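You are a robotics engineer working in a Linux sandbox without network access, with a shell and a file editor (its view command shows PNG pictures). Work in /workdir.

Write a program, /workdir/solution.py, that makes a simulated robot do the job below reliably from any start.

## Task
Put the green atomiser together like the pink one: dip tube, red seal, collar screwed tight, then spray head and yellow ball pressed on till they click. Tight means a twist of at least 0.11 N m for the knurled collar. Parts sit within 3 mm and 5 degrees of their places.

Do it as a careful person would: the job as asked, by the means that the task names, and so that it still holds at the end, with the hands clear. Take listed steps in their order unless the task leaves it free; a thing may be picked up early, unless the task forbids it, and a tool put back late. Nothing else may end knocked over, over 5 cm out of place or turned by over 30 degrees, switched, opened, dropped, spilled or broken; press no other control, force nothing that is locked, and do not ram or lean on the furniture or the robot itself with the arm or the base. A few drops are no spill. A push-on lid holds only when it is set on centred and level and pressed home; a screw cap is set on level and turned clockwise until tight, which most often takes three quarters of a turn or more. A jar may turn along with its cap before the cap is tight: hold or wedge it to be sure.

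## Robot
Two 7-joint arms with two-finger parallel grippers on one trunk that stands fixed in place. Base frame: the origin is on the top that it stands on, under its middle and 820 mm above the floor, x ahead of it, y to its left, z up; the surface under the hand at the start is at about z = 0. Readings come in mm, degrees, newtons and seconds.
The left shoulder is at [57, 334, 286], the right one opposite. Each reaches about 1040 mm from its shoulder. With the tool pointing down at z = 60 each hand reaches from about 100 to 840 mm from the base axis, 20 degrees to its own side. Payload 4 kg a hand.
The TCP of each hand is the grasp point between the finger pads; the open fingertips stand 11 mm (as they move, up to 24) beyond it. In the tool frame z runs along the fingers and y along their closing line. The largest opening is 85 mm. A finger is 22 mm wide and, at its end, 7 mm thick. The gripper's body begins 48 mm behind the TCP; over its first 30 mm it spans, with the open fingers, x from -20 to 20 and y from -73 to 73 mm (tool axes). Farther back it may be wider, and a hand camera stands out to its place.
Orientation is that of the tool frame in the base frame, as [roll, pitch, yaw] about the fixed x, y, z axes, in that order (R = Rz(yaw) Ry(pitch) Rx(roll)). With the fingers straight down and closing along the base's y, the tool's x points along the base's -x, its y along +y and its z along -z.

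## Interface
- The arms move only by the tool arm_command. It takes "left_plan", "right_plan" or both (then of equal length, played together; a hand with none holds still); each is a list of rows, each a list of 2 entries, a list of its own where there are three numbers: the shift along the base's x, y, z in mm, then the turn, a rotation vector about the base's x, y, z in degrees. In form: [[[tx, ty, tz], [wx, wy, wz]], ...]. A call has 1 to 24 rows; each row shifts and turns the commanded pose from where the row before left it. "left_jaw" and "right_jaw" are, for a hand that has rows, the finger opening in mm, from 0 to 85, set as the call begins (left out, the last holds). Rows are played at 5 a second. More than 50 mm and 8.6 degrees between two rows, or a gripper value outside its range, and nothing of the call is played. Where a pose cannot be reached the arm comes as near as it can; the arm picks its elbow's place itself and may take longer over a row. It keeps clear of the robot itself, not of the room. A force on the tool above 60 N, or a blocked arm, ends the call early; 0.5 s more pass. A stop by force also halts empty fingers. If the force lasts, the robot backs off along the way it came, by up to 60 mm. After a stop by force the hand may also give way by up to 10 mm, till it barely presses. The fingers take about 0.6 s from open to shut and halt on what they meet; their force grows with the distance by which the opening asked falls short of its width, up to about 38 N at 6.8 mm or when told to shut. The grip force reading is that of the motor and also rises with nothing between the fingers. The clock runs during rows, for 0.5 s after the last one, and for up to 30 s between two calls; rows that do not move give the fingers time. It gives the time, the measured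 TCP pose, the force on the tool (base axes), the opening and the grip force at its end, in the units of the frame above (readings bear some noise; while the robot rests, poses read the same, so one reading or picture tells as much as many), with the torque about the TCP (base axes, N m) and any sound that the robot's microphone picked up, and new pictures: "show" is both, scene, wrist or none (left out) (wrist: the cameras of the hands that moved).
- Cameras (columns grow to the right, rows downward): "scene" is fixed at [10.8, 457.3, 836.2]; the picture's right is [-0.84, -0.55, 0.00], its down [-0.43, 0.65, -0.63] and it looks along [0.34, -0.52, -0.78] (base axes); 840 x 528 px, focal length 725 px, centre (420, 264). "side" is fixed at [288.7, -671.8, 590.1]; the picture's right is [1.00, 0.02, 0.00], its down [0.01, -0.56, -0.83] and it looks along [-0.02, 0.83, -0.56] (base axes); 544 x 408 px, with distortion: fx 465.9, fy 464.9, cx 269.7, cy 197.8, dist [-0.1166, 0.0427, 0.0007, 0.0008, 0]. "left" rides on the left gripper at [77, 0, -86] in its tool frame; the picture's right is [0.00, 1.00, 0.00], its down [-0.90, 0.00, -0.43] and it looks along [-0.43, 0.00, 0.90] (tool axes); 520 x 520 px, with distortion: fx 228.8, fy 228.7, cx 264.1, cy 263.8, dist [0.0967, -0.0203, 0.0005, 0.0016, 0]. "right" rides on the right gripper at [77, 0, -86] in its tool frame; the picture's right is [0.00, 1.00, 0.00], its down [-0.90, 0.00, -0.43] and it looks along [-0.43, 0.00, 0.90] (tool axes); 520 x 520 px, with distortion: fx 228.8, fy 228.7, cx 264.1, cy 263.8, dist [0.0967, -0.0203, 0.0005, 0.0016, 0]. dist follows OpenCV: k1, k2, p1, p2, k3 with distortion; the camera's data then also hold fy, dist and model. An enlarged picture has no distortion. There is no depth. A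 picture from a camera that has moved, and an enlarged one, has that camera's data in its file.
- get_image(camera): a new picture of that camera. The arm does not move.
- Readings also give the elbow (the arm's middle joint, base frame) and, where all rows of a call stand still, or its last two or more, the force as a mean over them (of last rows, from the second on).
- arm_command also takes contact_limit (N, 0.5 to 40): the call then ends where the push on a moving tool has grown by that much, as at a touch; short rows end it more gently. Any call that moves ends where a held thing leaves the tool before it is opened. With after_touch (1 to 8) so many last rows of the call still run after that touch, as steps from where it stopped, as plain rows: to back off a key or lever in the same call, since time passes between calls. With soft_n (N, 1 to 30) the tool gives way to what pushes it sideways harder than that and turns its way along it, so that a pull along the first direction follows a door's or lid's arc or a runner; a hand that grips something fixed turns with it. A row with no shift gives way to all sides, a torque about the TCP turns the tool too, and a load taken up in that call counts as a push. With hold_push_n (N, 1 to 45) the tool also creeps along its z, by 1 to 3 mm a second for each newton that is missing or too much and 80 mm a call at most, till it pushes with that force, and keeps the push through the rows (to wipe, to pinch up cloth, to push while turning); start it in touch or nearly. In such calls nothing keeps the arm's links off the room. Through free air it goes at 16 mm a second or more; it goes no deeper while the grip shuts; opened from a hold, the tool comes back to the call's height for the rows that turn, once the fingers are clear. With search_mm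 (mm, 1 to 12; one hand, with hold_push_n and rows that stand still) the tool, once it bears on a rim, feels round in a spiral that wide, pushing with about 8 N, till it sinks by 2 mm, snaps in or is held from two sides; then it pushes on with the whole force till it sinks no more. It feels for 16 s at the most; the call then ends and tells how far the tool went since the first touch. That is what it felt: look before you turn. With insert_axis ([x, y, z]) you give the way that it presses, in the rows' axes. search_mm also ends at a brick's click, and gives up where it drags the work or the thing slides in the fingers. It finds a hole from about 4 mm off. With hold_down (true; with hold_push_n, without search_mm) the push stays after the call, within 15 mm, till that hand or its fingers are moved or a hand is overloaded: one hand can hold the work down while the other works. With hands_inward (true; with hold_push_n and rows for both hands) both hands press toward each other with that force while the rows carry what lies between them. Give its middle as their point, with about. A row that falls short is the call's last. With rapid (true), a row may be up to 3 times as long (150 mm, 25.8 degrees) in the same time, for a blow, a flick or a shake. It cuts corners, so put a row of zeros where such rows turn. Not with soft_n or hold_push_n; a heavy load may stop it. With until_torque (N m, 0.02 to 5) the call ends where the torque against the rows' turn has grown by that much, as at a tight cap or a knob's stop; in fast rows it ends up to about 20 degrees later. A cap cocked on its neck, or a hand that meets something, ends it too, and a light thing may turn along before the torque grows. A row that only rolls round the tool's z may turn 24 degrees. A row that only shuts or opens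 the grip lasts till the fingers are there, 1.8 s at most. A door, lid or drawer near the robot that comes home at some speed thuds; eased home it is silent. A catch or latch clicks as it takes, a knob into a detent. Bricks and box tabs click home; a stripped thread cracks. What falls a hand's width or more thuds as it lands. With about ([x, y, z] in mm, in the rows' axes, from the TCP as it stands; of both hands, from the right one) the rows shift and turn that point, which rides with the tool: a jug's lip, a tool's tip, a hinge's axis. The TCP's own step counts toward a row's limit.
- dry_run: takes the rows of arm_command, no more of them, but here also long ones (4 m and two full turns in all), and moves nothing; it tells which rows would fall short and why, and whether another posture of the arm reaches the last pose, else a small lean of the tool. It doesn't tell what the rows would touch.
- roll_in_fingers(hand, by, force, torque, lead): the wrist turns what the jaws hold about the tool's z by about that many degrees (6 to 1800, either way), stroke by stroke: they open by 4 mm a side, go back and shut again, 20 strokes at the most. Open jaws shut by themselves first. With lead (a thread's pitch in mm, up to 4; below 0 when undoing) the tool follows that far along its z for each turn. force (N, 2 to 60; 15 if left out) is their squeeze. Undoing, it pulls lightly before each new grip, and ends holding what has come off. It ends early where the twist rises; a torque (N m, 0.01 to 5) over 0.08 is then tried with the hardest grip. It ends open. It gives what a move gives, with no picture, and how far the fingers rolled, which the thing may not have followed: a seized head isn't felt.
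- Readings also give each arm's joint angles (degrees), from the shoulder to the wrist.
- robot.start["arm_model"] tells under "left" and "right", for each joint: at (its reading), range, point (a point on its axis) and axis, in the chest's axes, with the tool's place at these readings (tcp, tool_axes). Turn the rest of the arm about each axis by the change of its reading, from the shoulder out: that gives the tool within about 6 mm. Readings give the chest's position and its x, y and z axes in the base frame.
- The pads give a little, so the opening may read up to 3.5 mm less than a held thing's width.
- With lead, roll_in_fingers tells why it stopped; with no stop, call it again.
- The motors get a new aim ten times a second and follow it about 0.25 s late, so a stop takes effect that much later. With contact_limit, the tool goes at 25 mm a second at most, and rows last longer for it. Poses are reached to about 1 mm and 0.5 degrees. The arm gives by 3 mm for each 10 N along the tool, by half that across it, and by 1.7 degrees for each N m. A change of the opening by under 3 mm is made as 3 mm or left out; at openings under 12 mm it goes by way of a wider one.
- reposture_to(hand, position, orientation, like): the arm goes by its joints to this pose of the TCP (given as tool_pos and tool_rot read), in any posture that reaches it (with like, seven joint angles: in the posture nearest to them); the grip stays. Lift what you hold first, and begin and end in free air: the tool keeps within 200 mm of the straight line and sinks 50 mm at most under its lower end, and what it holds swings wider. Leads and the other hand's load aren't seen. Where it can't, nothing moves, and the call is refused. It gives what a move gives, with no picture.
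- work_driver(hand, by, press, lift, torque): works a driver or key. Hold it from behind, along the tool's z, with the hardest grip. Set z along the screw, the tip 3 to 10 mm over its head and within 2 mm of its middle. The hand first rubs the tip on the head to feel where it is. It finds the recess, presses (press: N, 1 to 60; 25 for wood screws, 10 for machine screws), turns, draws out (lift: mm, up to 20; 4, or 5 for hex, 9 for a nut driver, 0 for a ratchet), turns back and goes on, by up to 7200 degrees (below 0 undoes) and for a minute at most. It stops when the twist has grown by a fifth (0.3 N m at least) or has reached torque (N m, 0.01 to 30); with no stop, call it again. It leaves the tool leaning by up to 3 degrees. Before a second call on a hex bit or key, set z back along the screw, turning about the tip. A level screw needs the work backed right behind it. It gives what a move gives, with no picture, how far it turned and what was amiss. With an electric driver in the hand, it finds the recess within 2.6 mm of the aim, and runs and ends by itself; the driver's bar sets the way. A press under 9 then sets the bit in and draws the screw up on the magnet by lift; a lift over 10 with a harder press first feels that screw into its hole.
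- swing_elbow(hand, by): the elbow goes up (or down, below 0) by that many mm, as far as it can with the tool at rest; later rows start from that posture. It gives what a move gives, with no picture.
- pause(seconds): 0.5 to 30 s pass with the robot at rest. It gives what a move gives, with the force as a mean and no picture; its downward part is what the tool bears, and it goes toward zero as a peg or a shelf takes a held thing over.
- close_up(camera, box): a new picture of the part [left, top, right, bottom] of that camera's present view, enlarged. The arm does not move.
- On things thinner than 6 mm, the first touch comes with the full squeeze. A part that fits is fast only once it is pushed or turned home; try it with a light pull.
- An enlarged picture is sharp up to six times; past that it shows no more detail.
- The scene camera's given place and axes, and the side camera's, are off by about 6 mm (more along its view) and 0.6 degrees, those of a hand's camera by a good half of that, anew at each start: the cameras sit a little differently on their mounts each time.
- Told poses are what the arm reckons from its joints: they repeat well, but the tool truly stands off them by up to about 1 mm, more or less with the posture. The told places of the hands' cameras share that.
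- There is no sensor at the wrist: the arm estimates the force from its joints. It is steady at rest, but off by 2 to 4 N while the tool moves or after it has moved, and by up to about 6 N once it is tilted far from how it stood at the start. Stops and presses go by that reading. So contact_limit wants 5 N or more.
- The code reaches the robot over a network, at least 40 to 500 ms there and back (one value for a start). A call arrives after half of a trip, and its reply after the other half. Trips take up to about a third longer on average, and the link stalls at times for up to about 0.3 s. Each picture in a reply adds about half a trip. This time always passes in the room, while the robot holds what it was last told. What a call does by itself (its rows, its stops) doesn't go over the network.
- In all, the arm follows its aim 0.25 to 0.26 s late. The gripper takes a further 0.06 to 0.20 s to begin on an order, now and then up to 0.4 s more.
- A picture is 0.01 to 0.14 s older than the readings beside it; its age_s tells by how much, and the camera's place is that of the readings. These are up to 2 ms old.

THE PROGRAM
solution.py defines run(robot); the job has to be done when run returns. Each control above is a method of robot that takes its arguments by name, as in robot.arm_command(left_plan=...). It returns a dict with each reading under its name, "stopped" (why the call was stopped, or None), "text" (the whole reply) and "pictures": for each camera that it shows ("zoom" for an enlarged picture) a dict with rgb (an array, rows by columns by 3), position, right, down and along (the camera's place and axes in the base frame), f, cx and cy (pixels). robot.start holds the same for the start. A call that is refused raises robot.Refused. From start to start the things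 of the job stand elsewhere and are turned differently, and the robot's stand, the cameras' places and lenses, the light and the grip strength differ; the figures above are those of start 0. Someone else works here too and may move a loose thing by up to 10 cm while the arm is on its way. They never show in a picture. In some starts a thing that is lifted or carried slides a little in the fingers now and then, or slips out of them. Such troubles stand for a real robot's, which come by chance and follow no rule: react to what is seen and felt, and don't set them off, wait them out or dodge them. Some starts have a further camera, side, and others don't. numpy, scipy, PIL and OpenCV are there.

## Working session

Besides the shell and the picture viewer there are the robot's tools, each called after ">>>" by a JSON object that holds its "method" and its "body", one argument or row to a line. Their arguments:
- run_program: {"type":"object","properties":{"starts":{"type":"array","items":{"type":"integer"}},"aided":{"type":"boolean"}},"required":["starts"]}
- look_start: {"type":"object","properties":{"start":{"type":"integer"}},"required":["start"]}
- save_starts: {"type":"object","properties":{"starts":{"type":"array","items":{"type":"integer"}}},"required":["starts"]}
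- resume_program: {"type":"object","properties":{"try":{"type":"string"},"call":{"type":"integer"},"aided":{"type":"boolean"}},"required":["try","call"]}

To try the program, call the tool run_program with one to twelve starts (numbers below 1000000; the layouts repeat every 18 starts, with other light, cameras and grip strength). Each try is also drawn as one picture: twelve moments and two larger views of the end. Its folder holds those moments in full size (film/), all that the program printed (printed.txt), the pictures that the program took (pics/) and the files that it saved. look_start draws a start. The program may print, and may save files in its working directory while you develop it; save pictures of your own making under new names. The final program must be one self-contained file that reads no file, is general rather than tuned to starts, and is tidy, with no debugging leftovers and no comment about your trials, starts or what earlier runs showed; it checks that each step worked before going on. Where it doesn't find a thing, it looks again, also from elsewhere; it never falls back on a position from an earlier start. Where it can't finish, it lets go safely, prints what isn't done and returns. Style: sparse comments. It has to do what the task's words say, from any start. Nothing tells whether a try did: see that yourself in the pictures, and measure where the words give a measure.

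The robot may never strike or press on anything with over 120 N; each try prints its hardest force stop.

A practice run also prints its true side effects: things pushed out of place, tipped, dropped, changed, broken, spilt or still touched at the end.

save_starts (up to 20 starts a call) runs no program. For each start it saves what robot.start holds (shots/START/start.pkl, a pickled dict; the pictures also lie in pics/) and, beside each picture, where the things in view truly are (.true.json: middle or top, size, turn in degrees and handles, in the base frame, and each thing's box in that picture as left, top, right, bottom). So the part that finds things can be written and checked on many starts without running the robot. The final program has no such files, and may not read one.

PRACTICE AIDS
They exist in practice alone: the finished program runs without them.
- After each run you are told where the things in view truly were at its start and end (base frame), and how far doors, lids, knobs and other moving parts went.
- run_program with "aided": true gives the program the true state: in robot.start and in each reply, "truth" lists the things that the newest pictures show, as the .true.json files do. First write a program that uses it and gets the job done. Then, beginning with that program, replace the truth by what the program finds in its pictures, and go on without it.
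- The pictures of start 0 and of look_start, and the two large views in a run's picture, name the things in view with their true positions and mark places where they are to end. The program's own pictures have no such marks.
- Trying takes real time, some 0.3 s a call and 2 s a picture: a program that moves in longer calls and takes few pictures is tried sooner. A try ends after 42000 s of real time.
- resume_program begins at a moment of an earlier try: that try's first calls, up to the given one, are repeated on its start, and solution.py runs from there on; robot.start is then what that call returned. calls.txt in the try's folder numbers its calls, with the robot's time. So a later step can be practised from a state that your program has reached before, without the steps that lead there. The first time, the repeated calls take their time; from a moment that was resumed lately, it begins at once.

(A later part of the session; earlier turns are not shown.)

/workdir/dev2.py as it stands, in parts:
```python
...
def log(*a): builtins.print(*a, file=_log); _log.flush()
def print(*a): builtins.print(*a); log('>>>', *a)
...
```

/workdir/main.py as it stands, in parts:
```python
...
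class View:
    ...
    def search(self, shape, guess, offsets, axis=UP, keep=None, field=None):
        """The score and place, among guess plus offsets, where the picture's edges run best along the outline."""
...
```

>>> {"method": "run_program", "body": {
  "starts": [81,1,4,8,11],
  "aided": true
}}

```text
start 81: the program ran to its end; ended at 229 s after 116 calls; force stops 0; side effects: none; picture: runs/055_start81/film.png
truly, at the start (base frame, mm): dip tube middle [323.0, 238.0, 56.0], turned -78.0 degrees; neck seal middle [283.0, 307.0, 26.0], turned -78.0 degrees; knurled collar middle [205.0, 265.0, 21.0], turned -78.0 degrees; spray head middle [322.0, -74.0, 26.0], turned -78.0 degrees; squeeze ball middle [294.0, -155.0, 36.0], turned -78.0 degrees; roller heater plug middle [559.0, 559.0, 260.0], turned -78.0 degrees; hair dryer plug middle [543.0, 637.0, 260.0], turned -78.0 degrees; wax warmer plug middle [607.0, 334.0, 260.0], turned -78.0 degrees; roller heater lid middle [443.0, 468.0, 102.0], turned to -0.0 degrees (shut 0.0, open 95.0); roller heater cord middle [542.0, 565.0, 82.0]; green atomiser bottle middle [315.0, 12.0, 49.0], turned -78.0 degrees; nail lamp button middle [564.0, -7.0, 109.0], slid to -0.0 (shut 0.0, open 3.0); wax warmer cord middle [591.0, 342.0, 83.0]; finished pink atomiser middle [396.0, -130.0, 92.0], turned -78.0 degrees; hair dryer cord middle [460.0, 621.0, 56.0]; roller heater middle [443.0, 468.0, 35.0], turned -78.0 degrees
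truly, at the end (base frame, mm): dip tube middle [314.0, 12.0, 72.0], turned -79.0 degrees; knurled collar middle [205.0, 264.0, 21.0], turned -78.0 degrees; spray head middle [322.0, -74.0, 26.0], turned -78.0 degrees; squeeze ball middle [294.0, -155.0, 36.0], turned -78.0 degrees; roller heater lid middle [443.0, 468.0, 102.0], turned to -0.0 degrees (shut 0.0, open 95.0); lavender oil bottle pump middle [502.0, -470.0, 157.0], slid to -0.0 (shut 0.0, open 14.0); roller heater plug middle [559.0, 559.0, 260.0], turned -78.0 degrees; hair dryer plug middle [543.0, 637.0, 260.0], turned -78.0 degrees; hair dryer switch middle [265.0, 479.0, 48.0], turned to -0.0 degrees (shut 0.0, open 50.0); ultrasonic cleaner lid middle [374.0, 704.0, 99.0], turned to -0.0 degrees (shut 0.0, open 100.0); hot roller middle [260.0, 537.0, 30.0], turned 102.0 degrees; hair dryer cord middle [460.0, 621.0, 56.0]; cleaner start button middle [314.0, 640.0, 25.0], slid to -0.0 (shut 0.0, open 3.0); hair dryer middle [255.0, 444.0, 36.0], turned -78.0 degrees; roller heater middle [443.0, 468.0, 35.0], turned -78.0 degrees; lavender oil bottle middle [508.0, -469.0, 67.0], turned -78.0 degrees
truly, parts that move: roller heater lid turns from 0 (shut) to 95 (open) degrees: -0 at the start, -0 to -0 on the way, -0 at the end; nail lamp button slides from 0 (shut) to 3 (open) mm: -0 at the start, -0 to -0 on the way, -0 at the end; hair dryer switch turns from 0 (shut) to 50 (open) degrees: -0 at the start, -0 to -0 on the way, -0 at the end; ultrasonic cleaner lid turns from 0 (shut) to 100 (open) degrees: -0 at the start, -0 to -0 on the way, -0 at the end; cleaner start button slides from 0 (shut) to 3 (open) mm: -0 at the start, -0 to -0 on the way, -0 at the end; wax heat dial turns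 from 0 (shut) to 140 (open) degrees: 0 at the start, 0 to 0 on the way, 0 at the end; curling wand switch turns from 0 (shut) to 50 (open) degrees: -0 at the start, -0 to -0 on the way, -0 at the end; roller heater switch turns from 0 (shut) to 50 (open) degrees: -0 at the start, -0 to -0 on the way, -0 at the end
Starting over: the fingers did not close on the dip tube.
Starting over: the fingers did not close on the seal.
Stopped: the seal was not found. Not done: seal, collar, spray head, ball.

start 1: the program ran to its end; ended at 551 s after 310 calls; force stops 0; side effects: none; picture: runs/055_start1/film.png
truly, at the start (base frame, mm): dip tube middle [349.0, 221.0, 56.0], turned -84.0 degrees; neck seal middle [316.0, 293.0, 26.0], turned -84.0 degrees; knurled collar middle [234.0, 259.0, 21.0], turned -84.0 degrees; spray head middle [317.0, -89.0, 26.0], turned -84.0 degrees; squeeze ball middle [282.0, -167.0, 36.0], turned -84.0 degrees; roller heater lid middle [490.0, 438.0, 102.0], turned to -0.0 degrees (shut 0.0, open 95.0); wax warmer plug middle [641.0, 289.0, 260.0], turned -84.0 degrees; roller heater plug middle [615.0, 518.0, 260.0], turned -84.0 degrees; roller heater switch middle [429.0, 356.0, 28.0], turned to -0.0 degrees (shut 0.0, open 50.0); wax heat dial middle [419.0, 204.0, 40.0], turned to 0.0 degrees (shut 0.0, open 140.0); hair dryer switch middle [314.0, 467.0, 48.0], turned to -0.0 degrees (shut 0.0, open 50.0); roller heater middle [491.0, 438.0, 35.0], turned -84.0 degrees; wax warmer cord middle [626.0, 298.0, 83.0]; make-up lamp switch middle [673.0, 1.0, 375.0], turned to 50.0 degrees (shut 0.0, open 50.0); wax warmer middle [506.0, 214.0, 38.0], turned -84.0 degrees; hair dryer middle [301.0, 432.0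, 36.0], turned -84.0 degrees
truly, at the end (base frame, mm): dip tube middle [319.0, -4.0, 72.0], turned -83.0 degrees; neck seal middle [320.0, -4.0, 90.0], turned -91.0 degrees; knurled collar middle [320.0, -4.0, 86.0], turned -128.0 degrees; spray head middle [315.0, -4.0, 118.0], turned -88.0 degrees; squeeze ball middle [282.0, -168.0, 36.0], turned -84.0 degrees; lavender oil bottle pump middle [459.0, -501.0, 157.0], slid to -0.0 (shut 0.0, open 14.0); hair dryer switch middle [314.0, 467.0, 48.0], turned to -0.0 degrees (shut 0.0, open 50.0); hot roller middle [315.0, 524.0, 30.0], turned 96.0 degrees; ultrasonic cleaner lid middle [445.0, 680.0, 99.0], turned to -0.0 degrees (shut 0.0, open 100.0); lavender oil bottle middle [465.0, -500.0, 67.0], turned -84.0 degrees; roller heater lid middle [490.0, 438.0, 102.0], turned to -0.0 degrees (shut 0.0, open 95.0); hair dryer middle [301.0, 432.0, 36.0], turned -84.0 degrees; cleaner start button middle [379.0, 622.0, 25.0], slid to -0.0 (shut 0.0, open 3.0); roller heater plug middle [615.0, 518.0, 260.0], turned -84.0 degrees; curling wand middle [341.0, -429.0, 18.0], turned -84.0 degrees; hair dryer cord middle [522.0, 589.0, 56.0]
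truly, parts that move: roller heater lid turns from 0 (shut) to 95 (open) degrees: -0 at the start, -0 to -0 on the way, -0 at the end; roller heater switch turns from 0 (shut) to 50 (open) degrees: -0 at the start, -0 to -0 on the way, -0 at the end; wax heat dial turns from 0 (shut) to 140 (open) degrees: 0 at the start, 0 to 0 on the way, 0 at the end; hair dryer switch turns from 0 (shut) to 50 (open) degrees: -0 at the start, -0 to -0 on the way, -0 at the end; make-up lamp switch turns from 0 (shut) to 50 (open) degrees: 50 at the start, 50 to 50 on the way, 50 at the end; nail lamp button slides from 0 (shut) to 3 (open) mm: -0 at the start, -0 to -0 on the way, -0 at the end; ultrasonic cleaner lid turns from 0 (shut) to 100 (open) degrees: -0 at the start, -0 to -0 on the way, -0 at the end; cleaner start button slides from 0 (shut) to 3 (open) mm: -0 at the start, -0 to -0 on the way, -0 at the end
Starting over: the fingers did not close on the dip tube.
Starting over: the fingers did not close on the seal.
[ WARN:0@442.353] global loadsave.cpp:1063 imwrite_ Unsupported depth image for selected encoder is fallbacked to CV_8U.
Starting over: the fingers did not close on the collar.
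Starting over: the fingers did not close on the spray head.
Stopped: the spray head does not sit straight. Not done: spray head, ball.

start 4: the program ran to its end; ended at 389 s after 228 calls; force stops 0; side effects: none; picture: runs/055_start4/film.png
truly, at the start (base frame, mm): dip tube middle [325.0, 194.0, 56.0], turned -83.0 degrees; neck seal middle [291.0, 266.0, 26.0], turned -83.0 degrees; knurled collar middle [209.0, 230.0, 21.0], turned -83.0 degrees; spray head middle [297.0, -116.0, 26.0], turned -83.0 degrees; squeeze ball middle [263.0, -195.0, 36.0], turned -83.0 degrees; toothbrush charger plug middle [666.0, -130.0, 260.0], turned -83.0 degrees; nail lamp button middle [545.0, -70.0, 109.0], slid to -0.0 (shut 0.0, open 3.0); nail lamp plug middle [641.0, 68.0, 260.0], turned -83.0 degrees; nail lamp middle [518.0, -18.0, 53.0], turned -83.0 degrees; finished pink atomiser middle [367.0, -178.0, 92.0], turned -83.0 degrees; toothbrush charger cord middle [649.0, -119.0, 85.0]; battery charger plug middle [685.0, -284.0, 260.0], turned -83.0 degrees; wax warmer plug middle [616.0, 266.0, 260.0], turned -83.0 degrees; green atomiser bottle middle [298.0, -31.0, 49.0], turned -83.0 degrees; curling wand cord middle [561.0, -241.0, 49.0]; nail lamp cord middle [626.0, 74.0, 81.0]
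truly, at the end (base frame, mm): dip tube middle [298.0, -31.0, 72.0], turned -79.0 degrees; neck seal middle [298.0, -31.0, 90.0], turned -80.0 degrees; knurled collar middle [298.0, -31.0, 86.0], turned -121.0 degrees; spray head middle [294.0, -32.0, 118.0], turned -82.0 degrees; squeeze ball middle [298.0, -31.0, 147.0], turned -103.0 degrees; lavender oil bottle pump middle [445.0, -526.0, 157.0], slid to -0.0 (shut 0.0, open 14.0); ultrasonic cleaner lid middle [414.0, 654.0, 99.0], turned to -0.0 degrees (shut 0.0, open 100.0); lavender oil bottle middle [451.0, -525.0, 67.0], turned -83.0 degrees; hot roller middle [287.0, 497.0, 30.0], turned 97.0 degrees; hair dryer switch middle [287.0, 440.0, 48.0], turned to -0.0 degrees (shut 0.0, open 50.0); roller heater lid middle [463.0, 413.0, 102.0], turned to -0.0 degrees (shut 0.0, open 95.0); cleaner start button middle [349.0, 596.0, 25.0], slid to -0.0 (shut 0.0, open 3.0); hair dryer cord middle [493.0, 565.0, 56.0]; ultrasonic cleaner middle [410.0, 654.0, 48.0], turned -83.0 degrees; curling wand middle [326.0, -455.0, 18.0], turned -83.0 degrees; hair dryer middle [274.0, 405.0, 36.0], turned -83.0 degrees
truly, parts that move: nail lamp button slides from 0 (shut) to 3 (open) mm: -0 at the start, -0 to -0 on the way, -0 at the end; ultrasonic cleaner lid turns from 0 (shut) to 100 (open) degrees: -0 at the start, -0 to -0 on the way, -0 at the end; hair dryer switch turns from 0 (shut) to 50 (open) degrees: -0 at the start, -0 to -0 on the way, -0 at the end; roller heater lid turns from 0 (shut) to 95 (open) degrees: -0 at the start, -0 to -0 on the way, -0 at the end; cleaner start button slides from 0 (shut) to 3 (open) mm: -0 at the start, -0 to -0 on the way, -0 at the end; lavender oil bottle pump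 slides from 0 (shut) to 14 (open) mm: -0 at the start, -0 to -0 on the way, -0 at the end; wax heat dial turns from 0 (shut) to 140 (open) degrees: 0 at the start, 0 to 0 on the way, 0 at the end; curling wand switch turns from 0 (shut) to 50 (open) degrees: -0 at the start, -0 to -0 on the way, -0 at the end
[ WARN:0@366.532] global loadsave.cpp:1063 imwrite_ Unsupported depth image for selected encoder is fallbacked to CV_8U.
The atomiser is put together.

start 8: the program ran to its end; ended at 426 s after 248 calls; force stops 0; side effects: none; picture: runs/055_start8/film.png
truly, at the start (base frame, mm): dip tube middle [333.0, 169.0, 56.0], turned -89.0 degrees; neck seal middle [307.0, 243.0, 26.0], turned -89.0 degrees; knurled collar middle [222.0, 217.0, 21.0], turned -89.0 degrees; spray head middle [273.0, -137.0, 26.0], turned -89.0 degrees; squeeze ball middle [230.0, -212.0, 36.0], turned -89.0 degrees; wax warmer plug middle [630.0, 209.0, 260.0], turned -89.0 degrees; make-up lamp switch middle [635.0, -80.0, 375.0], turned to 50.0 degrees (shut 0.0, open 50.0); nail lamp button middle [524.0, -118.0, 109.0], slid to -0.0 (shut 0.0, open 3.0); toothbrush charger plug middle [638.0, -190.0, 260.0], turned -89.0 degrees; nail lamp plug middle [634.0, 10.0, 260.0], turned -89.0 degrees; roller heater lid middle [494.0, 372.0, 102.0], turned to -0.0 degrees (shut 0.0, open 95.0); wax heat dial middle [401.0, 145.0, 40.0], turned to 0.0 degrees (shut 0.0, open 140.0); finished pink atomiser middle [335.0, -206.0, 92.0], turned -89.0 degrees; green atomiser bottle middle [282.0, -52.0, 49.0], turned -89.0 degrees; wax warmer middle [489.0, 147.0, 38.0], turned -89.0 degrees; roller heater switch middle [425.0, 296.0, 28.0], turned to -0.0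 degrees (shut 0.0, open 50.0)
truly, at the end (base frame, mm): dip tube middle [282.0, -52.0, 72.0], turned -90.0 degrees; neck seal middle [282.0, -52.0, 90.0], turned -90.0 degrees; knurled collar middle [282.0, -53.0, 86.0], turned -116.0 degrees; spray head middle [278.0, -52.0, 118.0], turned -91.0 degrees; squeeze ball middle [282.0, -53.0, 147.0], turned -89.0 degrees; lavender oil bottle pump middle [376.0, -560.0, 157.0], slid to -0.0 (shut 0.0, open 14.0); lavender oil bottle middle [382.0, -560.0, 67.0], turned -89.0 degrees; ultrasonic cleaner lid middle [471.0, 617.0, 99.0], turned to -0.0 degrees (shut 0.0, open 100.0); oil diffuser lid middle [516.0, -543.0, 108.0], turned to -0.0 degrees (shut 0.0, open 100.0); hot roller middle [327.0, 474.0, 30.0], turned 91.0 degrees; hair dryer switch middle [321.0, 417.0, 48.0], turned to -0.0 degrees (shut 0.0, open 50.0); cleaner start button middle [400.0, 565.0, 25.0], slid to -0.0 (shut 0.0, open 3.0); diffuser button middle [445.0, -544.0, 21.0], slid to -0.0 (shut 0.0, open 3.0); curling wand middle [265.0, -478.0, 18.0], turned -89.0 degrees; hair dryer middle [305.0, 383.0, 36.0], turned -89.0 degrees; curling wand switch middle [259.0, -378.0, 44.0], turned to -0.0 degrees (shut 0.0, open 50.0)
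truly, parts that move: make-up lamp switch turns from 0 (shut) to 50 (open) degrees: 50 at the start, 50 to 50 on the way, 50 at the end; nail lamp button slides from 0 (shut) to 3 (open) mm: -0 at the start, -0 to -0 on the way, -0 at the end; roller heater lid turns from 0 (shut) to 95 (open) degrees: -0 at the start, -0 to -0 on the way, -0 at the end; wax heat dial turns from 0 (shut) to 140 (open) degrees: 0 at the start, 0 to 0 on the way, 0 at the end; roller heater switch turns from 0 (shut) to 50 (open) degrees: -0 at the start, -0 to -0 on the way, -0 at the end; ultrasonic cleaner lid turns from 0 (shut) to 100 (open) degrees: -0 at the start, -0 to -0 on the way, -0 at the end; hair dryer switch turns from 0 (shut) to 50 (open) degrees: -0 at the start, -0 to -0 on the way, -0 at the end; cleaner start button slides from 0 (shut) to 3 (open) mm: -0 at the start, -0 to -0 on the way, -0 at the end
Starting over: the fingers did not close on the dip tube.
[ WARN:0@339.946] global loadsave.cpp:1063 imwrite_ Unsupported depth image for selected encoder is fallbacked to CV_8U.
The atomiser is put together.

start 11: the program ran to its end; ended at 498 s after 255 calls; force stops 0; side effects: none; picture: runs/055_start11/film.png
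truly, at the start (base frame, mm): dip tube middle [309.0, 201.0, 56.0], turned -85.0 degrees; neck seal middle [277.0, 273.0, 26.0], turned -85.0 degrees; knurled collar middle [195.0, 241.0, 21.0], turned -85.0 degrees; spray head middle [269.0, -109.0, 26.0], turned -85.0 degrees; squeeze ball middle [232.0, -186.0, 36.0], turned -85.0 degrees; roller heater plug middle [582.0, 490.0, 260.0], turned -85.0 degrees; roller heater lid middle [455.0, 414.0, 102.0], turned to -0.0 degrees (shut 0.0, open 95.0); wax warmer plug middle [602.0, 261.0, 260.0], turned -85.0 degrees; roller heater cord middle [566.0, 498.0, 82.0]; nail lamp button middle [518.0, -72.0, 109.0], slid to -0.0 (shut 0.0, open 3.0); roller heater middle [456.0, 414.0, 35.0], turned -85.0 degrees; nail lamp plug middle [619.0, 62.0, 260.0], turned -85.0 degrees; wax warmer cord middle [587.0, 271.0, 83.0]; hair dryer cord middle [491.0, 564.0, 56.0]; roller heater switch middle [392.0, 333.0, 28.0], turned to -0.0 degrees (shut 0.0, open 50.0); finished pink atomiser middle [336.0, -173.0, 92.0], turned -85.0 degrees
truly, at the end (base frame, mm): dip tube middle [273.0, -23.0, 72.0], turned -73.0 degrees; neck seal middle [273.0, -23.0, 90.0], turned -78.0 degrees; knurled collar middle [273.0, -23.0, 86.0], turned -132.0 degrees; spray head middle [269.0, -23.0, 118.0], turned -89.0 degrees; squeeze ball middle [273.0, -23.0, 147.0], turned -85.0 degrees; lavender oil bottle pump middle [400.0, -524.0, 157.0], slid to -0.0 (shut 0.0, open 14.0); lavender oil bottle middle [407.0, -524.0, 67.0], turned -85.0 degrees; ultrasonic cleaner lid middle [416.0, 656.0, 99.0], turned to -0.0 degrees (shut 0.0, open 100.0); hair dryer switch middle [280.0, 447.0, 48.0], turned to -0.0 degrees (shut 0.0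, open 50.0); roller heater lid middle [455.0, 414.0, 102.0], turned to -0.0 degrees (shut 0.0, open 95.0); hot roller middle [282.0, 504.0, 30.0], turned 95.0 degrees; cleaner start button middle [348.0, 600.0, 25.0], slid to -0.0 (shut 0.0, open 3.0); roller heater plug middle [582.0, 490.0, 260.0], turned -85.0 degrees; oil diffuser lid middle [539.0, -497.0, 108.0], turned to -0.0 degrees (shut 0.0, open 100.0); hair dryer cord middle [491.0, 564.0, 56.0]; ultrasonic cleaner middle [411.0, 656.0, 48.0], turned -85.0 degrees
truly, parts that move: roller heater lid turns from 0 (shut) to 95 (open) degrees: -0 at the start, -0 to -0 on the way, -0 at the end; nail lamp button slides from 0 (shut) to 3 (open) mm: -0 at the start, -0 to -0 on the way, -0 at the end; roller heater switch turns from 0 (shut) to 50 (open) degrees: -0 at the start, -0 to -0 on the way, -0 at the end; hair dryer switch turns from 0 (shut) to 50 (open) degrees: -0 at the start, -0 to -0 on the way, -0 at the end; ultrasonic cleaner lid turns from 0 (shut) to 100 (open) degrees: -0 at the start, -0 to -0 on the way, -0 at the end; cleaner start button slides from 0 (shut) to 3 (open) mm: -0 at the start, -0 to -0 on the way, -0 at the end; lavender oil bottle pump slides from 0 (shut) to 14 (open) mm: -0 at the start, -0 to -0 on the way, -0 at the end; oil diffuser lid turns from 0 (shut) to 100 (open) degrees: -0 at the start, -0 to -0 on the way, -0 at the end
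Starting over: the fingers did not close on the seal.
[ WARN:0@468.835] global loadsave.cpp:1063 imwrite_ Unsupported depth image for selected encoder is fallbacked to CV_8U.
The atomiser is put together.
```

```bash
cd /workdir && python3 sm.py '055*'
```

```text
## 055_start1 ['#310', '551s']
 M[4.6,-3.6,-2.7] M[-2.8,2.8,-1.9] .96 .83
  dip: <SLIDE dip tube 10.5> .82 rg5.5 <Starting over: the fingers did not close on the dip tube.> .78
  dip: .82 rg11.7 set_o .00 H(-1.1,-0.5,29.0 l1,-0 .69) H(-2.5,-0.5,32.0 l-1,-0 .65) H(-7.6,-0.7,39.1 l-2,0 .47) drop_ z86.4 l0,0 .70 .99
  seal: <SLIDE seal 2.5> .99 rg0.0 <Starting over: the fingers did not close on the seal.> .97
  seal: .98 rg19.5 set_o .60 H(-0.8,-0.1,24.5 l1,0 .90) H(-1.5,-0.1,25.5 l2,0 .86) H(-6.1,0.1,31.8 l6,-0 .32) T125.9 press push_ z87.6 l-0,0 .70 .83
  coll: <SLIDE collar 13.0> .83 rg0.0 <Starting over: the fingers did not close on the collar.> .86
  coll: .80 rg29.6 set_o .79 H(-0.5,-0.1,27.6 l0,-0 .89) H(-0.7,-0.1,27.9 l1,-0 .89) H(-1.0,-0.1,28.2 l1,-0 .82) T111.0 screw r500 r467! r2! z77.3 l-0,0 .83 .91
  spra: <SLIDE spray head 13.0> .91 lg5.9 <Starting over: the fingers did not close on the spray head.> .85
  spra: .93 lg17.9 set_o .86 H(0.7,-0.4,25.5 l0,-0 .94) H(0.4,-0.4,26.1 l0,-0 .94) H(-5.2,-0.1,35.7 l-3,0 .48) T137.1 press push_ z108.7 l3,0 .98 snap@24 z104.2 l1,0 .95 strai .72 lg5.5 z104.0 l1,0 .92 .71 lg5.9 z103.9 l1,0 .95 .75 lg5.9 z104.1 l0,0 .96 .74 lg5.9 z103.7 l1,0 .91 .75 <Stopped: the spray head does not sit straight. Not done: spray head, ball.>
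   T p tube [319,-4,72] y-83 t0; k seal [320,-4,90] y-91 t0; collar [320,-4,86] y-128 t0; y head [315,-4,118] y-88 t0; e ball [282,-168,36] y-84 t0; bottle [320,-4,49] y-84 t0
## 055_start11 ['#255', '498s']
 M[2.8,1.6,-3.2] M[-0.8,1.6,8.5] .00 .77
  dip: <SLIDE dip tube 5.8> .80 rg11.9 set_o .00 H(1.4,-0.2,31.2 l1,-0 .65) H(-0.5,-0.2,34.5 l1,0 .80) H(-2.1,-0.3,37.5 l-1,0 .75) drop_ z86.0 l-0,-0 .76 .99
  seal: <SLIDE seal 1.8> .99 rg0.0 <Starting over: the fingers did not close on the seal.> .98
  seal: .97 rg19.7 set_o .69 H(-0.7,0.4,24.0 l0,-0 .90) H(-1.4,0.4,24.9 l1,-0 .91) H(-7.3,-0.2,32.2 l6,0 .39) T125.8 press push_ z87.8 l-0,-0 .72 .91
  coll: <SLIDE collar 6.6> .87 rg29.7 set_o .82 H(1.1,-0.2,33.9 l-0,0 .90) H(0.9,-0.3,34.1 l0,0 .95) H(0.6,-0.3,34.4 l0,0 .95) T117.6 screw r500 r467! r2! z77.1 l-0,-0 .86 .82
  spra: <SLIDE spray head 6.6> .89 lg17.6 set_o .79 H(0.6,0.2,32.2 l2,0 .65) H(-0.3,0.2,33.8 l1,0 .88) H(-1.0,0.1,35.0 l0,0 .81) T144.5 press snap@23 push_ z103.6 l-0,-0 .92 strai .66 lg5.9 z103.3 l-0,0 .92 .69 lg5.9 z103.8 l-0,0 .92 .69 lg5.7 z103.6 l-0,0 .91 .68 .00
  ball: <SLIDE ball 5.6> .96 lg30.5 set_o .93 H(0.6,0.5,47.3 l1,1 .95) H(0.0,0.4,48.7 l-0,1 .00) H(-1.1,0.4,51.0 l-1,0 .74) T173.8 press snap@15 push_ z123.7 l0,0 .97 strai .62 <The atomiser is put together.>
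   T p tube [273,-23,72] y-73 t0; k seal [273,-23,90] y-78 t0; collar [273,-23,86] y-132 t0; y head [269,-23,118] y-89 t1; e ball [273,-23,147] y-85 t1; bottle [273,-23,49] y-85 t0
## 055_start4 ['#228', '389s']
 M[0.1,0.6,2.0] M[0.4,-7.2,0.7] .60 .92 .76
  dip: <SLIDE dip tube 8.4> .81 rg12.0 set_o .99 H(3.9,-0.7,31.3 l2,-0 .52) H(0.5,-0.3,36.9 l0,-0 .70) H(-1.1,-0.2,39.5 l-0,0 .70) drop_ z86.3 l-0,0 .79 .99
  seal: <SLIDE seal 1.8> .99 rg19.2 set_o .69 H(0.0,0.1,25.8 l0,-0 .84) H(-0.7,0.2,26.8 l1,0 .84) H(-4.3,0.2,31.5 l3,0 .44) T128.0 press push_ z87.9 l-0,-0 .71 .90
  coll: <SLIDE collar 9.6> .90 rg29.2 set_o .78 H(-0.2,0.2,36.5 l-0,-0 .89) H(-0.5,0.2,36.7 l0,-0 .94) H(-0.8,0.2,37.0 l0,-0 .96) T120.2 screw r500 r462! r2! z77.0 l0,0 .85 .88
  spra: <SLIDE spray head 9.6> .91 lg17.6 set_o .81 H(3.3,0.2,32.7 l5,0 .33) H(0.3,-0.0,38.3 l4,1 .88) H(-0.2,-0.0,39.4 l3,1 .94) T150.9 press snap@28 push_ z103.7 l-1,0 .94 strai .71 lg6.0 z103.8 l-1,-0 .96 .72 .00
  ball: <SLIDE ball 7.0> .93 lg30.4 set_o .89 H(1.0,-0.2,48.8 l0,1 .84) H(0.3,-0.2,50.4 l-0,1 .99) H(-0.4,-0.2,51.8 l-1,1 .92) T175.4 press snap@34 push_ z123.7 l0,0 .98 strai .65 <The atomiser is put together.>
   T p tube [298,-31,72] y-79 t0; k seal [298,-31,90] y-80 t0; collar [298,-31,86] y-121 t0; y head [294,-32,118] y-82 t0; e ball [298,-31,147] y-103 t0; bottle [298,-31,49] y-83 t0
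## 055_start8 ['#248', '426s']
 M[3.3,0.1,-0.0] M[-0.3,-4.6,-1.8] .96 .64
  dip: <SLIDE dip tube 11.3> .70 rg6.1 <Starting over: the fingers did not close on the dip tube.> .71
  dip: .73 rg11.9 set_o .98 H(-0.2,0.1,28.0 l1,0 .67) H(-2.0,0.2,30.7 l0,0 .61) H(-7.1,0.3,38.3 l-2,0 .38) T113.8 drop_ z86.3 l-0,-0 .71 .99
  seal: <SLIDE seal 2.3> .98 rg19.7 set_o .65 H(-0.5,-0.3,26.7 l1,0 .89) H(-0.7,-0.3,27.1 l1,0 .89) H(-2.3,-0.1,29.2 l3,-0 .76) T128.0 press push_ z87.7 l-0,-0 .75 .90
  coll: <SLIDE collar 6.6> .88 rg29.6 set_o .81 H(0.4,0.1,33.6 l0,0 .93) H(0.2,0.1,33.8 l0,0 .97) H(0.0,0.1,34.0 l1,0 .97) T117.1 screw r500 r468! r8! z77.3 l-0,0 .86 .92
  spra: <SLIDE spray head 13.0> .94 lg17.7 set_o .83 H(4.6,0.2,31.3 l3,-0 .35) H(0.9,0.1,38.1 l0,0 .95) H(0.6,0.1,38.8 l0,0 .94) T149.8 press snap@15 push_ z104.0 l3,0 .89 strai .74 lg6.1 z103.5 l2,-1 .96 .72 lg6.1 z103.7 l0,-1 .95 .72 .00
  ball: <SLIDE ball 7.0> .91 lg30.3 set_o .76 H(-1.2,0.3,46.8 l8,0 .94) H(1.0,0.2,49.7 l-0,0 .99) H(0.3,0.1,51.1 l-1,0 .89) T174.5 press snap@30 push_ z123.8 l1,-0 .98 strai .65 <The atomiser is put together.>
   T p tube [282,-52,72] y-90 t0; k seal [282,-52,90] y-90 t0; collar [282,-53,86] y-116 t0; y head [278,-52,118] y-91 t0; e ball [282,-53,147] y-89 t0; bottle [282,-53,49] y-89 t0
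## 055_start81 ['#116', '229s']
 M[-0.1,0.9,-4.7] M[-0.7,-0.8,-1.5] .88 .75
  dip: <SLIDE dip tube 10.5> .78 rg6.1 <Starting over: the fingers did not close on the dip tube.> .80
  dip: .78 rg11.6 set_o .00 H(-0.8,0.0,30.0 l1,0 .63) H(-1.9,0.0,32.0 l0,0 .62) H(-7.3,-0.1,39.9 l-2,-0 .58) drop_ z86.8 l-0,-0 .66 .98
  seal: <SLIDE seal 2.3> .98 rg0.0 <Starting over: the fingers did not close on the seal.> .23 .23 .24 .09 .18 <Stopped: the seal was not found. Not done: seal, collar, spray head, ball.>
   T p tube [314,12,72] y-79 t0; k seal [345,567,5] y-73 t18; collar [205,264,21] y-78 t0; y head [322,-74,26] y-78 t0; e ball [294,-155,36] y-78 t0
```

```bash
cd /workdir && for r in 055_start1 055_start11; do echo "#### $r"; grep NOZ runs/$r/log.txt | tr '\n' ' '; echo; awk '/== set_on spray/{p=1} p' runs/$r/log.txt | grep -v "fit v" | sed -e 's/   J.*//' -e 's/^   T.*y head/   T head/' -e 's/e ball[^;]*;//' | awk '/== straighten spray/{q=1} /== pick ball/{exit} q||/^   T/' | cut -c1-140 | head -75; done
```

```text
#### 055_start1
   NOZ 186.2    NOZ 186.6    NOZ 189.3    NOZ 183.4    NOZ 182.6    NOZ 182.8    NOZ 180.7    NOZ 181.3 
   T head [314, -5, 202] y-85 t0;  bottle [319, -4, 49] y-83 t0
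   T head [315, -4, 144] y-85 t0;  bottle [319, -4, 49] y-83 t0
   T head [316, -4, 123] y-86 t2;  bottle [320, -4, 49] y-83 t0
   T head [316, -4, 118] y-86 t1;  bottle [320, -4, 49] y-83 t0
== straighten spray head
   NOZ 183.4
#262 490s l   [319.7, -4.0, 174.1] y49 F [0, 0, 0] gap 32.0  
#263 492s l  {'jaw': 26.0} [319.9, -3.8, 173.8] y48 F [1, 0, 0] gap 26.1  
#264 494s l  {'cl': 7} [320.3, -4.1, 149.4] y48 F [0, 2, 0] gap 26.1  
#265 495s l  {'jaw': 0.0} [320.2, -4.0, 149.5] y48 F [0, 2, 0] gap 5.5  
#266 496s l   [320.5, -4.0, 149.6] y54 F [-1, 1, 0] gap 5.9  
#267 497s l   [320.3, -3.7, 149.5] y51 F [0, 1, 0] gap 5.9  
#268 498s l  {'jaw': 32.0} [320.2, -3.8, 149.5] y51 F [0, 1, 0] gap 32.0  
#269 499s l   [320.2, -4.4, 173.9] y51 F [0, 1, 0] gap 32.0  
   T head [315, -4, 118] y-86 t1;  bottle [320, -4, 49] y-84 t0
   NOZ 182.6
#271 501s l   [320.3, -4.5, 173.6] y74 F [-1, 1, 0] gap 32.0  
#272 503s l  {'jaw': 26.0} [320.2, -3.5, 173.6] y75 F [0, 0, 1] gap 26.1  
#273 505s l  {'cl': 7} [320.1, -2.9, 149.4] y75 F [-1, 1, 0] gap 26.1  
#274 506s l   [320.2, -4.1, 150.2] y75 F [1, 1, -1] gap 26.1  
#275 507s l   [320.1, -3.9, 150.1] y75 F [1, 1, 1] gap 26.1  
#276 508s l  {'jaw': 0.0} [319.8, -3.9, 150.0] y75 F [0, 1, 1] gap 5.9  
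#277 509s l   [319.7, -3.7, 149.9] y81 F [-1, 0, 0] gap 5.5  
#278 510s l   [319.6, -3.8, 149.8] y78 F [1, 0, 0] gap 5.5  
#279 512s l  {'jaw': 32.0} [319.6, -3.8, 149.8] y78 F [1, 0, 0] gap 32.0  
#280 513s l   [319.8, -3.5, 174.2] y78 F [1, 0, 0] gap 32.0  
   T head [316, -4, 118] y-86 t1;  bottle [320, -4, 49] y-84 t0
   NOZ 182.8
#282 515s l   [319.3, -3.4, 174.3] y97 F [1, 2, 0] gap 32.0  
#283 516s l  {'jaw': 26.0} [320.7, -3.5, 173.8] y96 F [0, 1, -1] gap 26.1  
#284 517s l  {'cl': 7} [319.8, -2.8, 149.7] y96 F [2, 0, 1] gap 26.1  
#285 518s l   [320.2, -4.5, 150.6] y96 F [0, 0, 0] gap 26.1  
#286 520s l   [320.3, -3.4, 150.2] y96 F [0, 1, 0] gap 26.1  
#287 521s l   [320.3, -3.9, 150.7] y96 F [1, 0, 0] gap 26.1  
#288 522s l   [319.4, -4.1, 149.9] y96 F [1, 1, 1] gap 26.1  
#289 523s l   [319.7, -4.3, 150.4] y96 F [-1, 1, 0] gap 26.1  
#290 524s l   [319.7, -3.3, 149.8] y96 F [0, 0, 0] gap 26.1  
#291 525s l  {'jaw': 0.0} [319.6, -3.4, 150.0] y96 F [0, 0, 0] gap 5.9  
#292 526s l   [319.6, -3.3, 150.0] y103 F [0, 0, 0] gap 5.9  
#293 527s l   [320.2, -3.0, 150.2] y100 F [-2, 1, 0] gap 5.9  
#294 529s l  {'jaw': 32.0} [320.2, -3.0, 150.1] y100 F [0, 1, 0] gap 32.0  
#295 530s l   [320.2, -3.9, 175.0] y100 F [0, 0, -1] gap 32.0  
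   T head [315, -4, 118] y-89 t0;  bottle [320, -4, 49] y-84 t0
   NOZ 180.7
#297 532s l   [320.1, -3.7, 174.5] y102 F [0, 0, 0] gap 32.0  
#298 533s l  {'jaw': 26.0} [320.2, -3.7, 174.5] y102 F [0, 1, 0] gap 26.1  
#299 535s l  {'cl': 7} [319.6, -3.5, 149.0] y102 F [0, 2, 1] gap 26.1  
#300 536s l  {'jaw': 0.0} [319.6, -3.6, 149.1] y102 F [-1, 1, 1] gap 5.9  
#301 538s l   [319.4, -3.6, 149.1] y110 F [0, 0, 0] gap 5.9  
#302 538s l   [319.5, -3.5, 149.1] y107 F [0, 0, 0] gap 5.5  
#303 540s l  {'jaw': 32.0} [319.5, -3.5, 149.1] y107 F [0, 0, 0] gap 32.0  
#304 541s l   [319.4, -3.1, 174.8] y107 F [1, 0, 0] gap 32.0  
   T head [315, -4, 118] y-88 t0;  bottle [320, -4, 49] y-84 t0
   NOZ 181.3
>>> Stopped: the spray head does not sit straight. Not done: spray head, ball.
#306 543s l   [319.5, -3.6, 215.4] y107 F [1, 0, -1] gap 32.0  
#307 544s l   [319.6, -3.6, 214.9] y71 F [0, -1, 1] gap 32.0  
#308 546s l   [319.8, -3.3, 215.4] y36 F [1, 0, 0] gap 32.0  
#309 547s l   [319.7, -3.3, 215.3] y0 F [1, 0, -1] gap 32.0  
#310 551s l   [330.7, 539.0, 270.3] y70 F [-1, 0, 0] gap 32.0  
#### 055_start11
   NOZ 184.1    NOZ 185.4    NOZ 169.8    NOZ 174.3    NOZ 174.2    NOZ 180.8 
   T head [267, -19, 196] y-100 t1;  bottle [273, -23, 49] y-86 t0
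   T head [265, -20, 138] y-100 t0;  bottle [273, -23, 49] y-86 t0
   T head [269, -23, 118] y-100 t0;  bottle [273, -23, 49] y-86 t0
== straighten spray head
   NOZ 169.8
#190 410s l   [272.8, -23.1, 174.5] y-2 F [0, 3, 2] gap 29.7  
#191 411s l  {'jaw': 26.0} [272.8, -21.2, 174.1] y-2 F [-1, 1, 2] gap 26.5  
#192 413s l  {'cl': 7} [272.0, -21.1, 149.5] y-2 F [0, 1, 0] gap 26.5  
#193 414s l   [273.1, -22.4, 149.7] y-2 F [0, 0, 0] gap 26.5  
#194 415s l   [273.3, -22.7, 149.6] y-2 F [1, 3, 1] gap 26.5  
#195 417s l   [273.5, -23.5, 150.1] y-2 F [-1, 3, 2] gap 26.5  
#196 418s l  {'jaw': 0.0} [273.5, -23.4, 149.9] y-2 F [-1, 2, 2] gap 5.9  
#197 419s l   [274.0, -23.9, 149.8] y15 F [0, 1, 2] gap 5.9  
#198 420s l   [273.7, -23.5, 149.8] y12 F [-2, 1, 2] gap 5.9  
#199 422s l  {'jaw': 32.0} [273.7, -23.5, 149.7] y12 F [-1, 1, 1] gap 32.1  
#200 423s l   [273.3, -23.0, 175.0] y12 F [0, 0, 1] gap 32.1  
   T head [269, -23, 118] y-95 t0;  bottle [273, -23, 49] y-85 t0
   NOZ 174.3
#202 425s l   [274.1, -22.9, 174.4] y-0 F [0, 2, 1] gap 32.1  
#203 426s l  {'jaw': 26.0} [272.7, -20.8, 174.6] y-0 F [0, 3, 1] gap 25.9  
#204 428s l  {'cl': 7} [271.9, -20.6, 149.0] y-0 F [0, 1, 2] gap 25.9  
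#205 429s l   [273.7, -22.4, 149.5] y-0 F [-1, 3, 2] gap 25.9  
#206 430s l   [273.5, -23.2, 148.9] y-0 F [0, 1, 1] gap 25.9  
#207 432s l   [273.7, -22.7, 149.3] y-0 F [-1, 1, 1] gap 25.9  
#208 433s l  {'jaw': 0.0} [273.9, -22.9, 149.2] y-0 F [-1, 1, 0] gap 5.9  
#209 434s l   [273.6, -23.2, 148.9] y13 F [0, 2, 1] gap 5.7  
#210 435s l   [273.5, -22.9, 149.0] y10 F [0, 0, 1] gap 5.7  
#211 436s l  {'jaw': 32.0} [273.5, -22.7, 149.0] y10 F [0, 1, 1] gap 32.1  
#212 438s l   [273.1, -22.2, 174.6] y10 F [2, 1, 0] gap 32.1  
   T head [269, -23, 118] y-95 t0;  bottle [273, -23, 49] y-85 t0
   NOZ 174.2
#214 440s l   [274.1, -22.2, 174.2] y9 F [1, 2, 0] gap 32.1  
#215 441s l  {'jaw': 26.0} [272.9, -21.3, 174.0] y9 F [2, 2, 0] gap 25.9  
#216 443s l  {'cl': 7} [272.5, -21.1, 150.0] y9 F [-1, 1, 0] gap 25.9  
#217 444s l   [273.4, -22.8, 149.6] y9 F [0, 1, 0] gap 25.9  
#218 446s l   [273.7, -23.0, 149.9] y9 F [0, 2, 1] gap 25.9  
#219 447s l  {'jaw': 0.0} [273.7, -23.1, 149.6] y9 F [0, 1, 1] gap 5.7  
#220 448s l   [273.8, -23.0, 149.7] y22 F [-1, 0, 2] gap 5.9  
#221 449s l   [273.6, -23.1, 149.6] y20 F [0, 1, 0] gap 5.9  
#222 451s l  {'jaw': 32.0} [273.6, -23.2, 149.5] y19 F [0, 2, 0] gap 32.1  
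#223 452s l   [273.5, -22.4, 174.4] y19 F [-1, 2, 1] gap 32.1  
   T head [269, -23, 118] y-89 t0;  bottle [273, -23, 49] y-85 t0
   NOZ 180.8
   spot v21 ('yellow', 40, 0, 16) [(0.75, 199, 237), (0.2, 299, -1)]
   spot v22 ('yellow', 40, 0, 16) [(0.82, 233, -184), (0.3, 267, -113), (0.28, 353, -188)]
#225 454s l   [273.5, -22.4, 215.7] y19 F [0, 2, 0] gap 32.1  
#226 456s l   [232.1, -182.3, 216.3] y0 F [-1, 0, 0] gap 32.1  
   T head [269, -23, 118] y-89 t0;  bottle [273, -23, 49] y-85 t0
```

```bash
cd /workdir && python3 - <<'E'
import glob,re
for f in sorted(glob.glob('runs/0*/log.txt')):
    if int(f[5:8])<26: continue
    L=open(f).read().split('\n'); out=[]; T=''; first=None; mode=''
    for l in L:
        if l.startswith('   T'):
            h=re.search(r'y head \[[^\]]*\] y(-?\d+)',l); b=re.search(r'bottle \[[^\]]*\] y(-?\d+)',l); t=re.search(r'p tube \[[^\]]*\] y(-?\d+)',l)
            T=(int(h.group(1)) if h else None,int(b.group(1)) if b else None)
        if l.startswith('=='): mode=l.split()[1]
        if 'NOZ' in l:
            v=float(l.split()[1])
            if first is None: first=v; out.append(f'model {v-270:.1f} {T[1] if T else ""} |')
            elif mode=='straighten': out.append(f'{v-first:+.1f}'+(f'({T[0]-T[1]:+d})' if T and None not in T else ''))
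    if len(out)>1: print(f[5:-8],*out)
E
```

```text
028_start58 model -83.0 -83 | -7.2(+0) +0.2(+1)
028_start59 model -92.5 -92 | -3.3(-1) +1.9(+1)
028_start60 model -228.2 -87 | -0.9(+218)
028_start62 model -88.9 -89 | -0.6(+0)
028_start63 model -214.4 -78 | -0.3(+225)
028_start64 model -95.2 -95 | +15.9(+14) +4.3(+5) +3.4(+5) +3.1(+5)
028_start65 model -86.5 -85 | -1.5(-3)
030_start59 model -93.0 -92 | +4.8(-3) -1.0(-3)
030_start60 model -87.7 -87 | -0.1(-1)
030_start62 model -89.2 -89 | -0.6(-1)
030_start66 model -96.2 -96 | -0.9(+0)
030_start67 model -84.7 -84 | +10.9(+9) +6.5(+3) -2.4(-1)
030_start68 model -91.1 -91 | +0.1(+1)
043_start1 model -83.3 -84 | +0.7(+0) +1.0(+0)
043_start3 model -84.2 -84 | -13.8(-13) -5.5(-6) +1.5(+1)
043_start4 model -83.9 -83 | +12.4(+13) -1.5(-1)
044_start8 model -89.5 -89 | +0.2(+0)
046_start0 model -97.5 -98 | -0.6(+0)
046_start7 model -101.9 -102 | +1.3(+0)
047_start0 model -97.5 -98 | -0.8(-1)
047_start5 model -92.4 -92 | -0.6(-1)
047_start6 model -87.3 -87 | +13.7(+14) +1.7(+0)
047_start7 model -101.5 -102 | -0.4(+1)
050_start12 model -96.4 -96 | -0.5(+0)
050_start13 model -84.2 -84 | +3.9(+2) +4.0(+2) -1.8(-3)
050_start14 model -90.5 -91 | +5.8(+0) +0.4(-1)
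050_start15 model -100.5 -100 | +2.8(+1) +1.9(+0)
050_start16 model -85.4 -86 | -0.4(+0)
053_start81 model -78.8 -78 | -1.7(-2)
055_start1 model -83.8 -84 | -2.8(-3) -3.6(-2) -3.4(-2) -5.5(-5) -4.9(-4)
055_start11 model -85.9 -85 | -14.3(-14) -9.8(-10) -9.9(-10) -3.3(-4)
055_start4 model -82.9 -83 | -11.0(-9) +1.7(+2)
055_start8 model -89.1 -89 | -15.8(-14) -5.6(-6) -2.1(-2)
```

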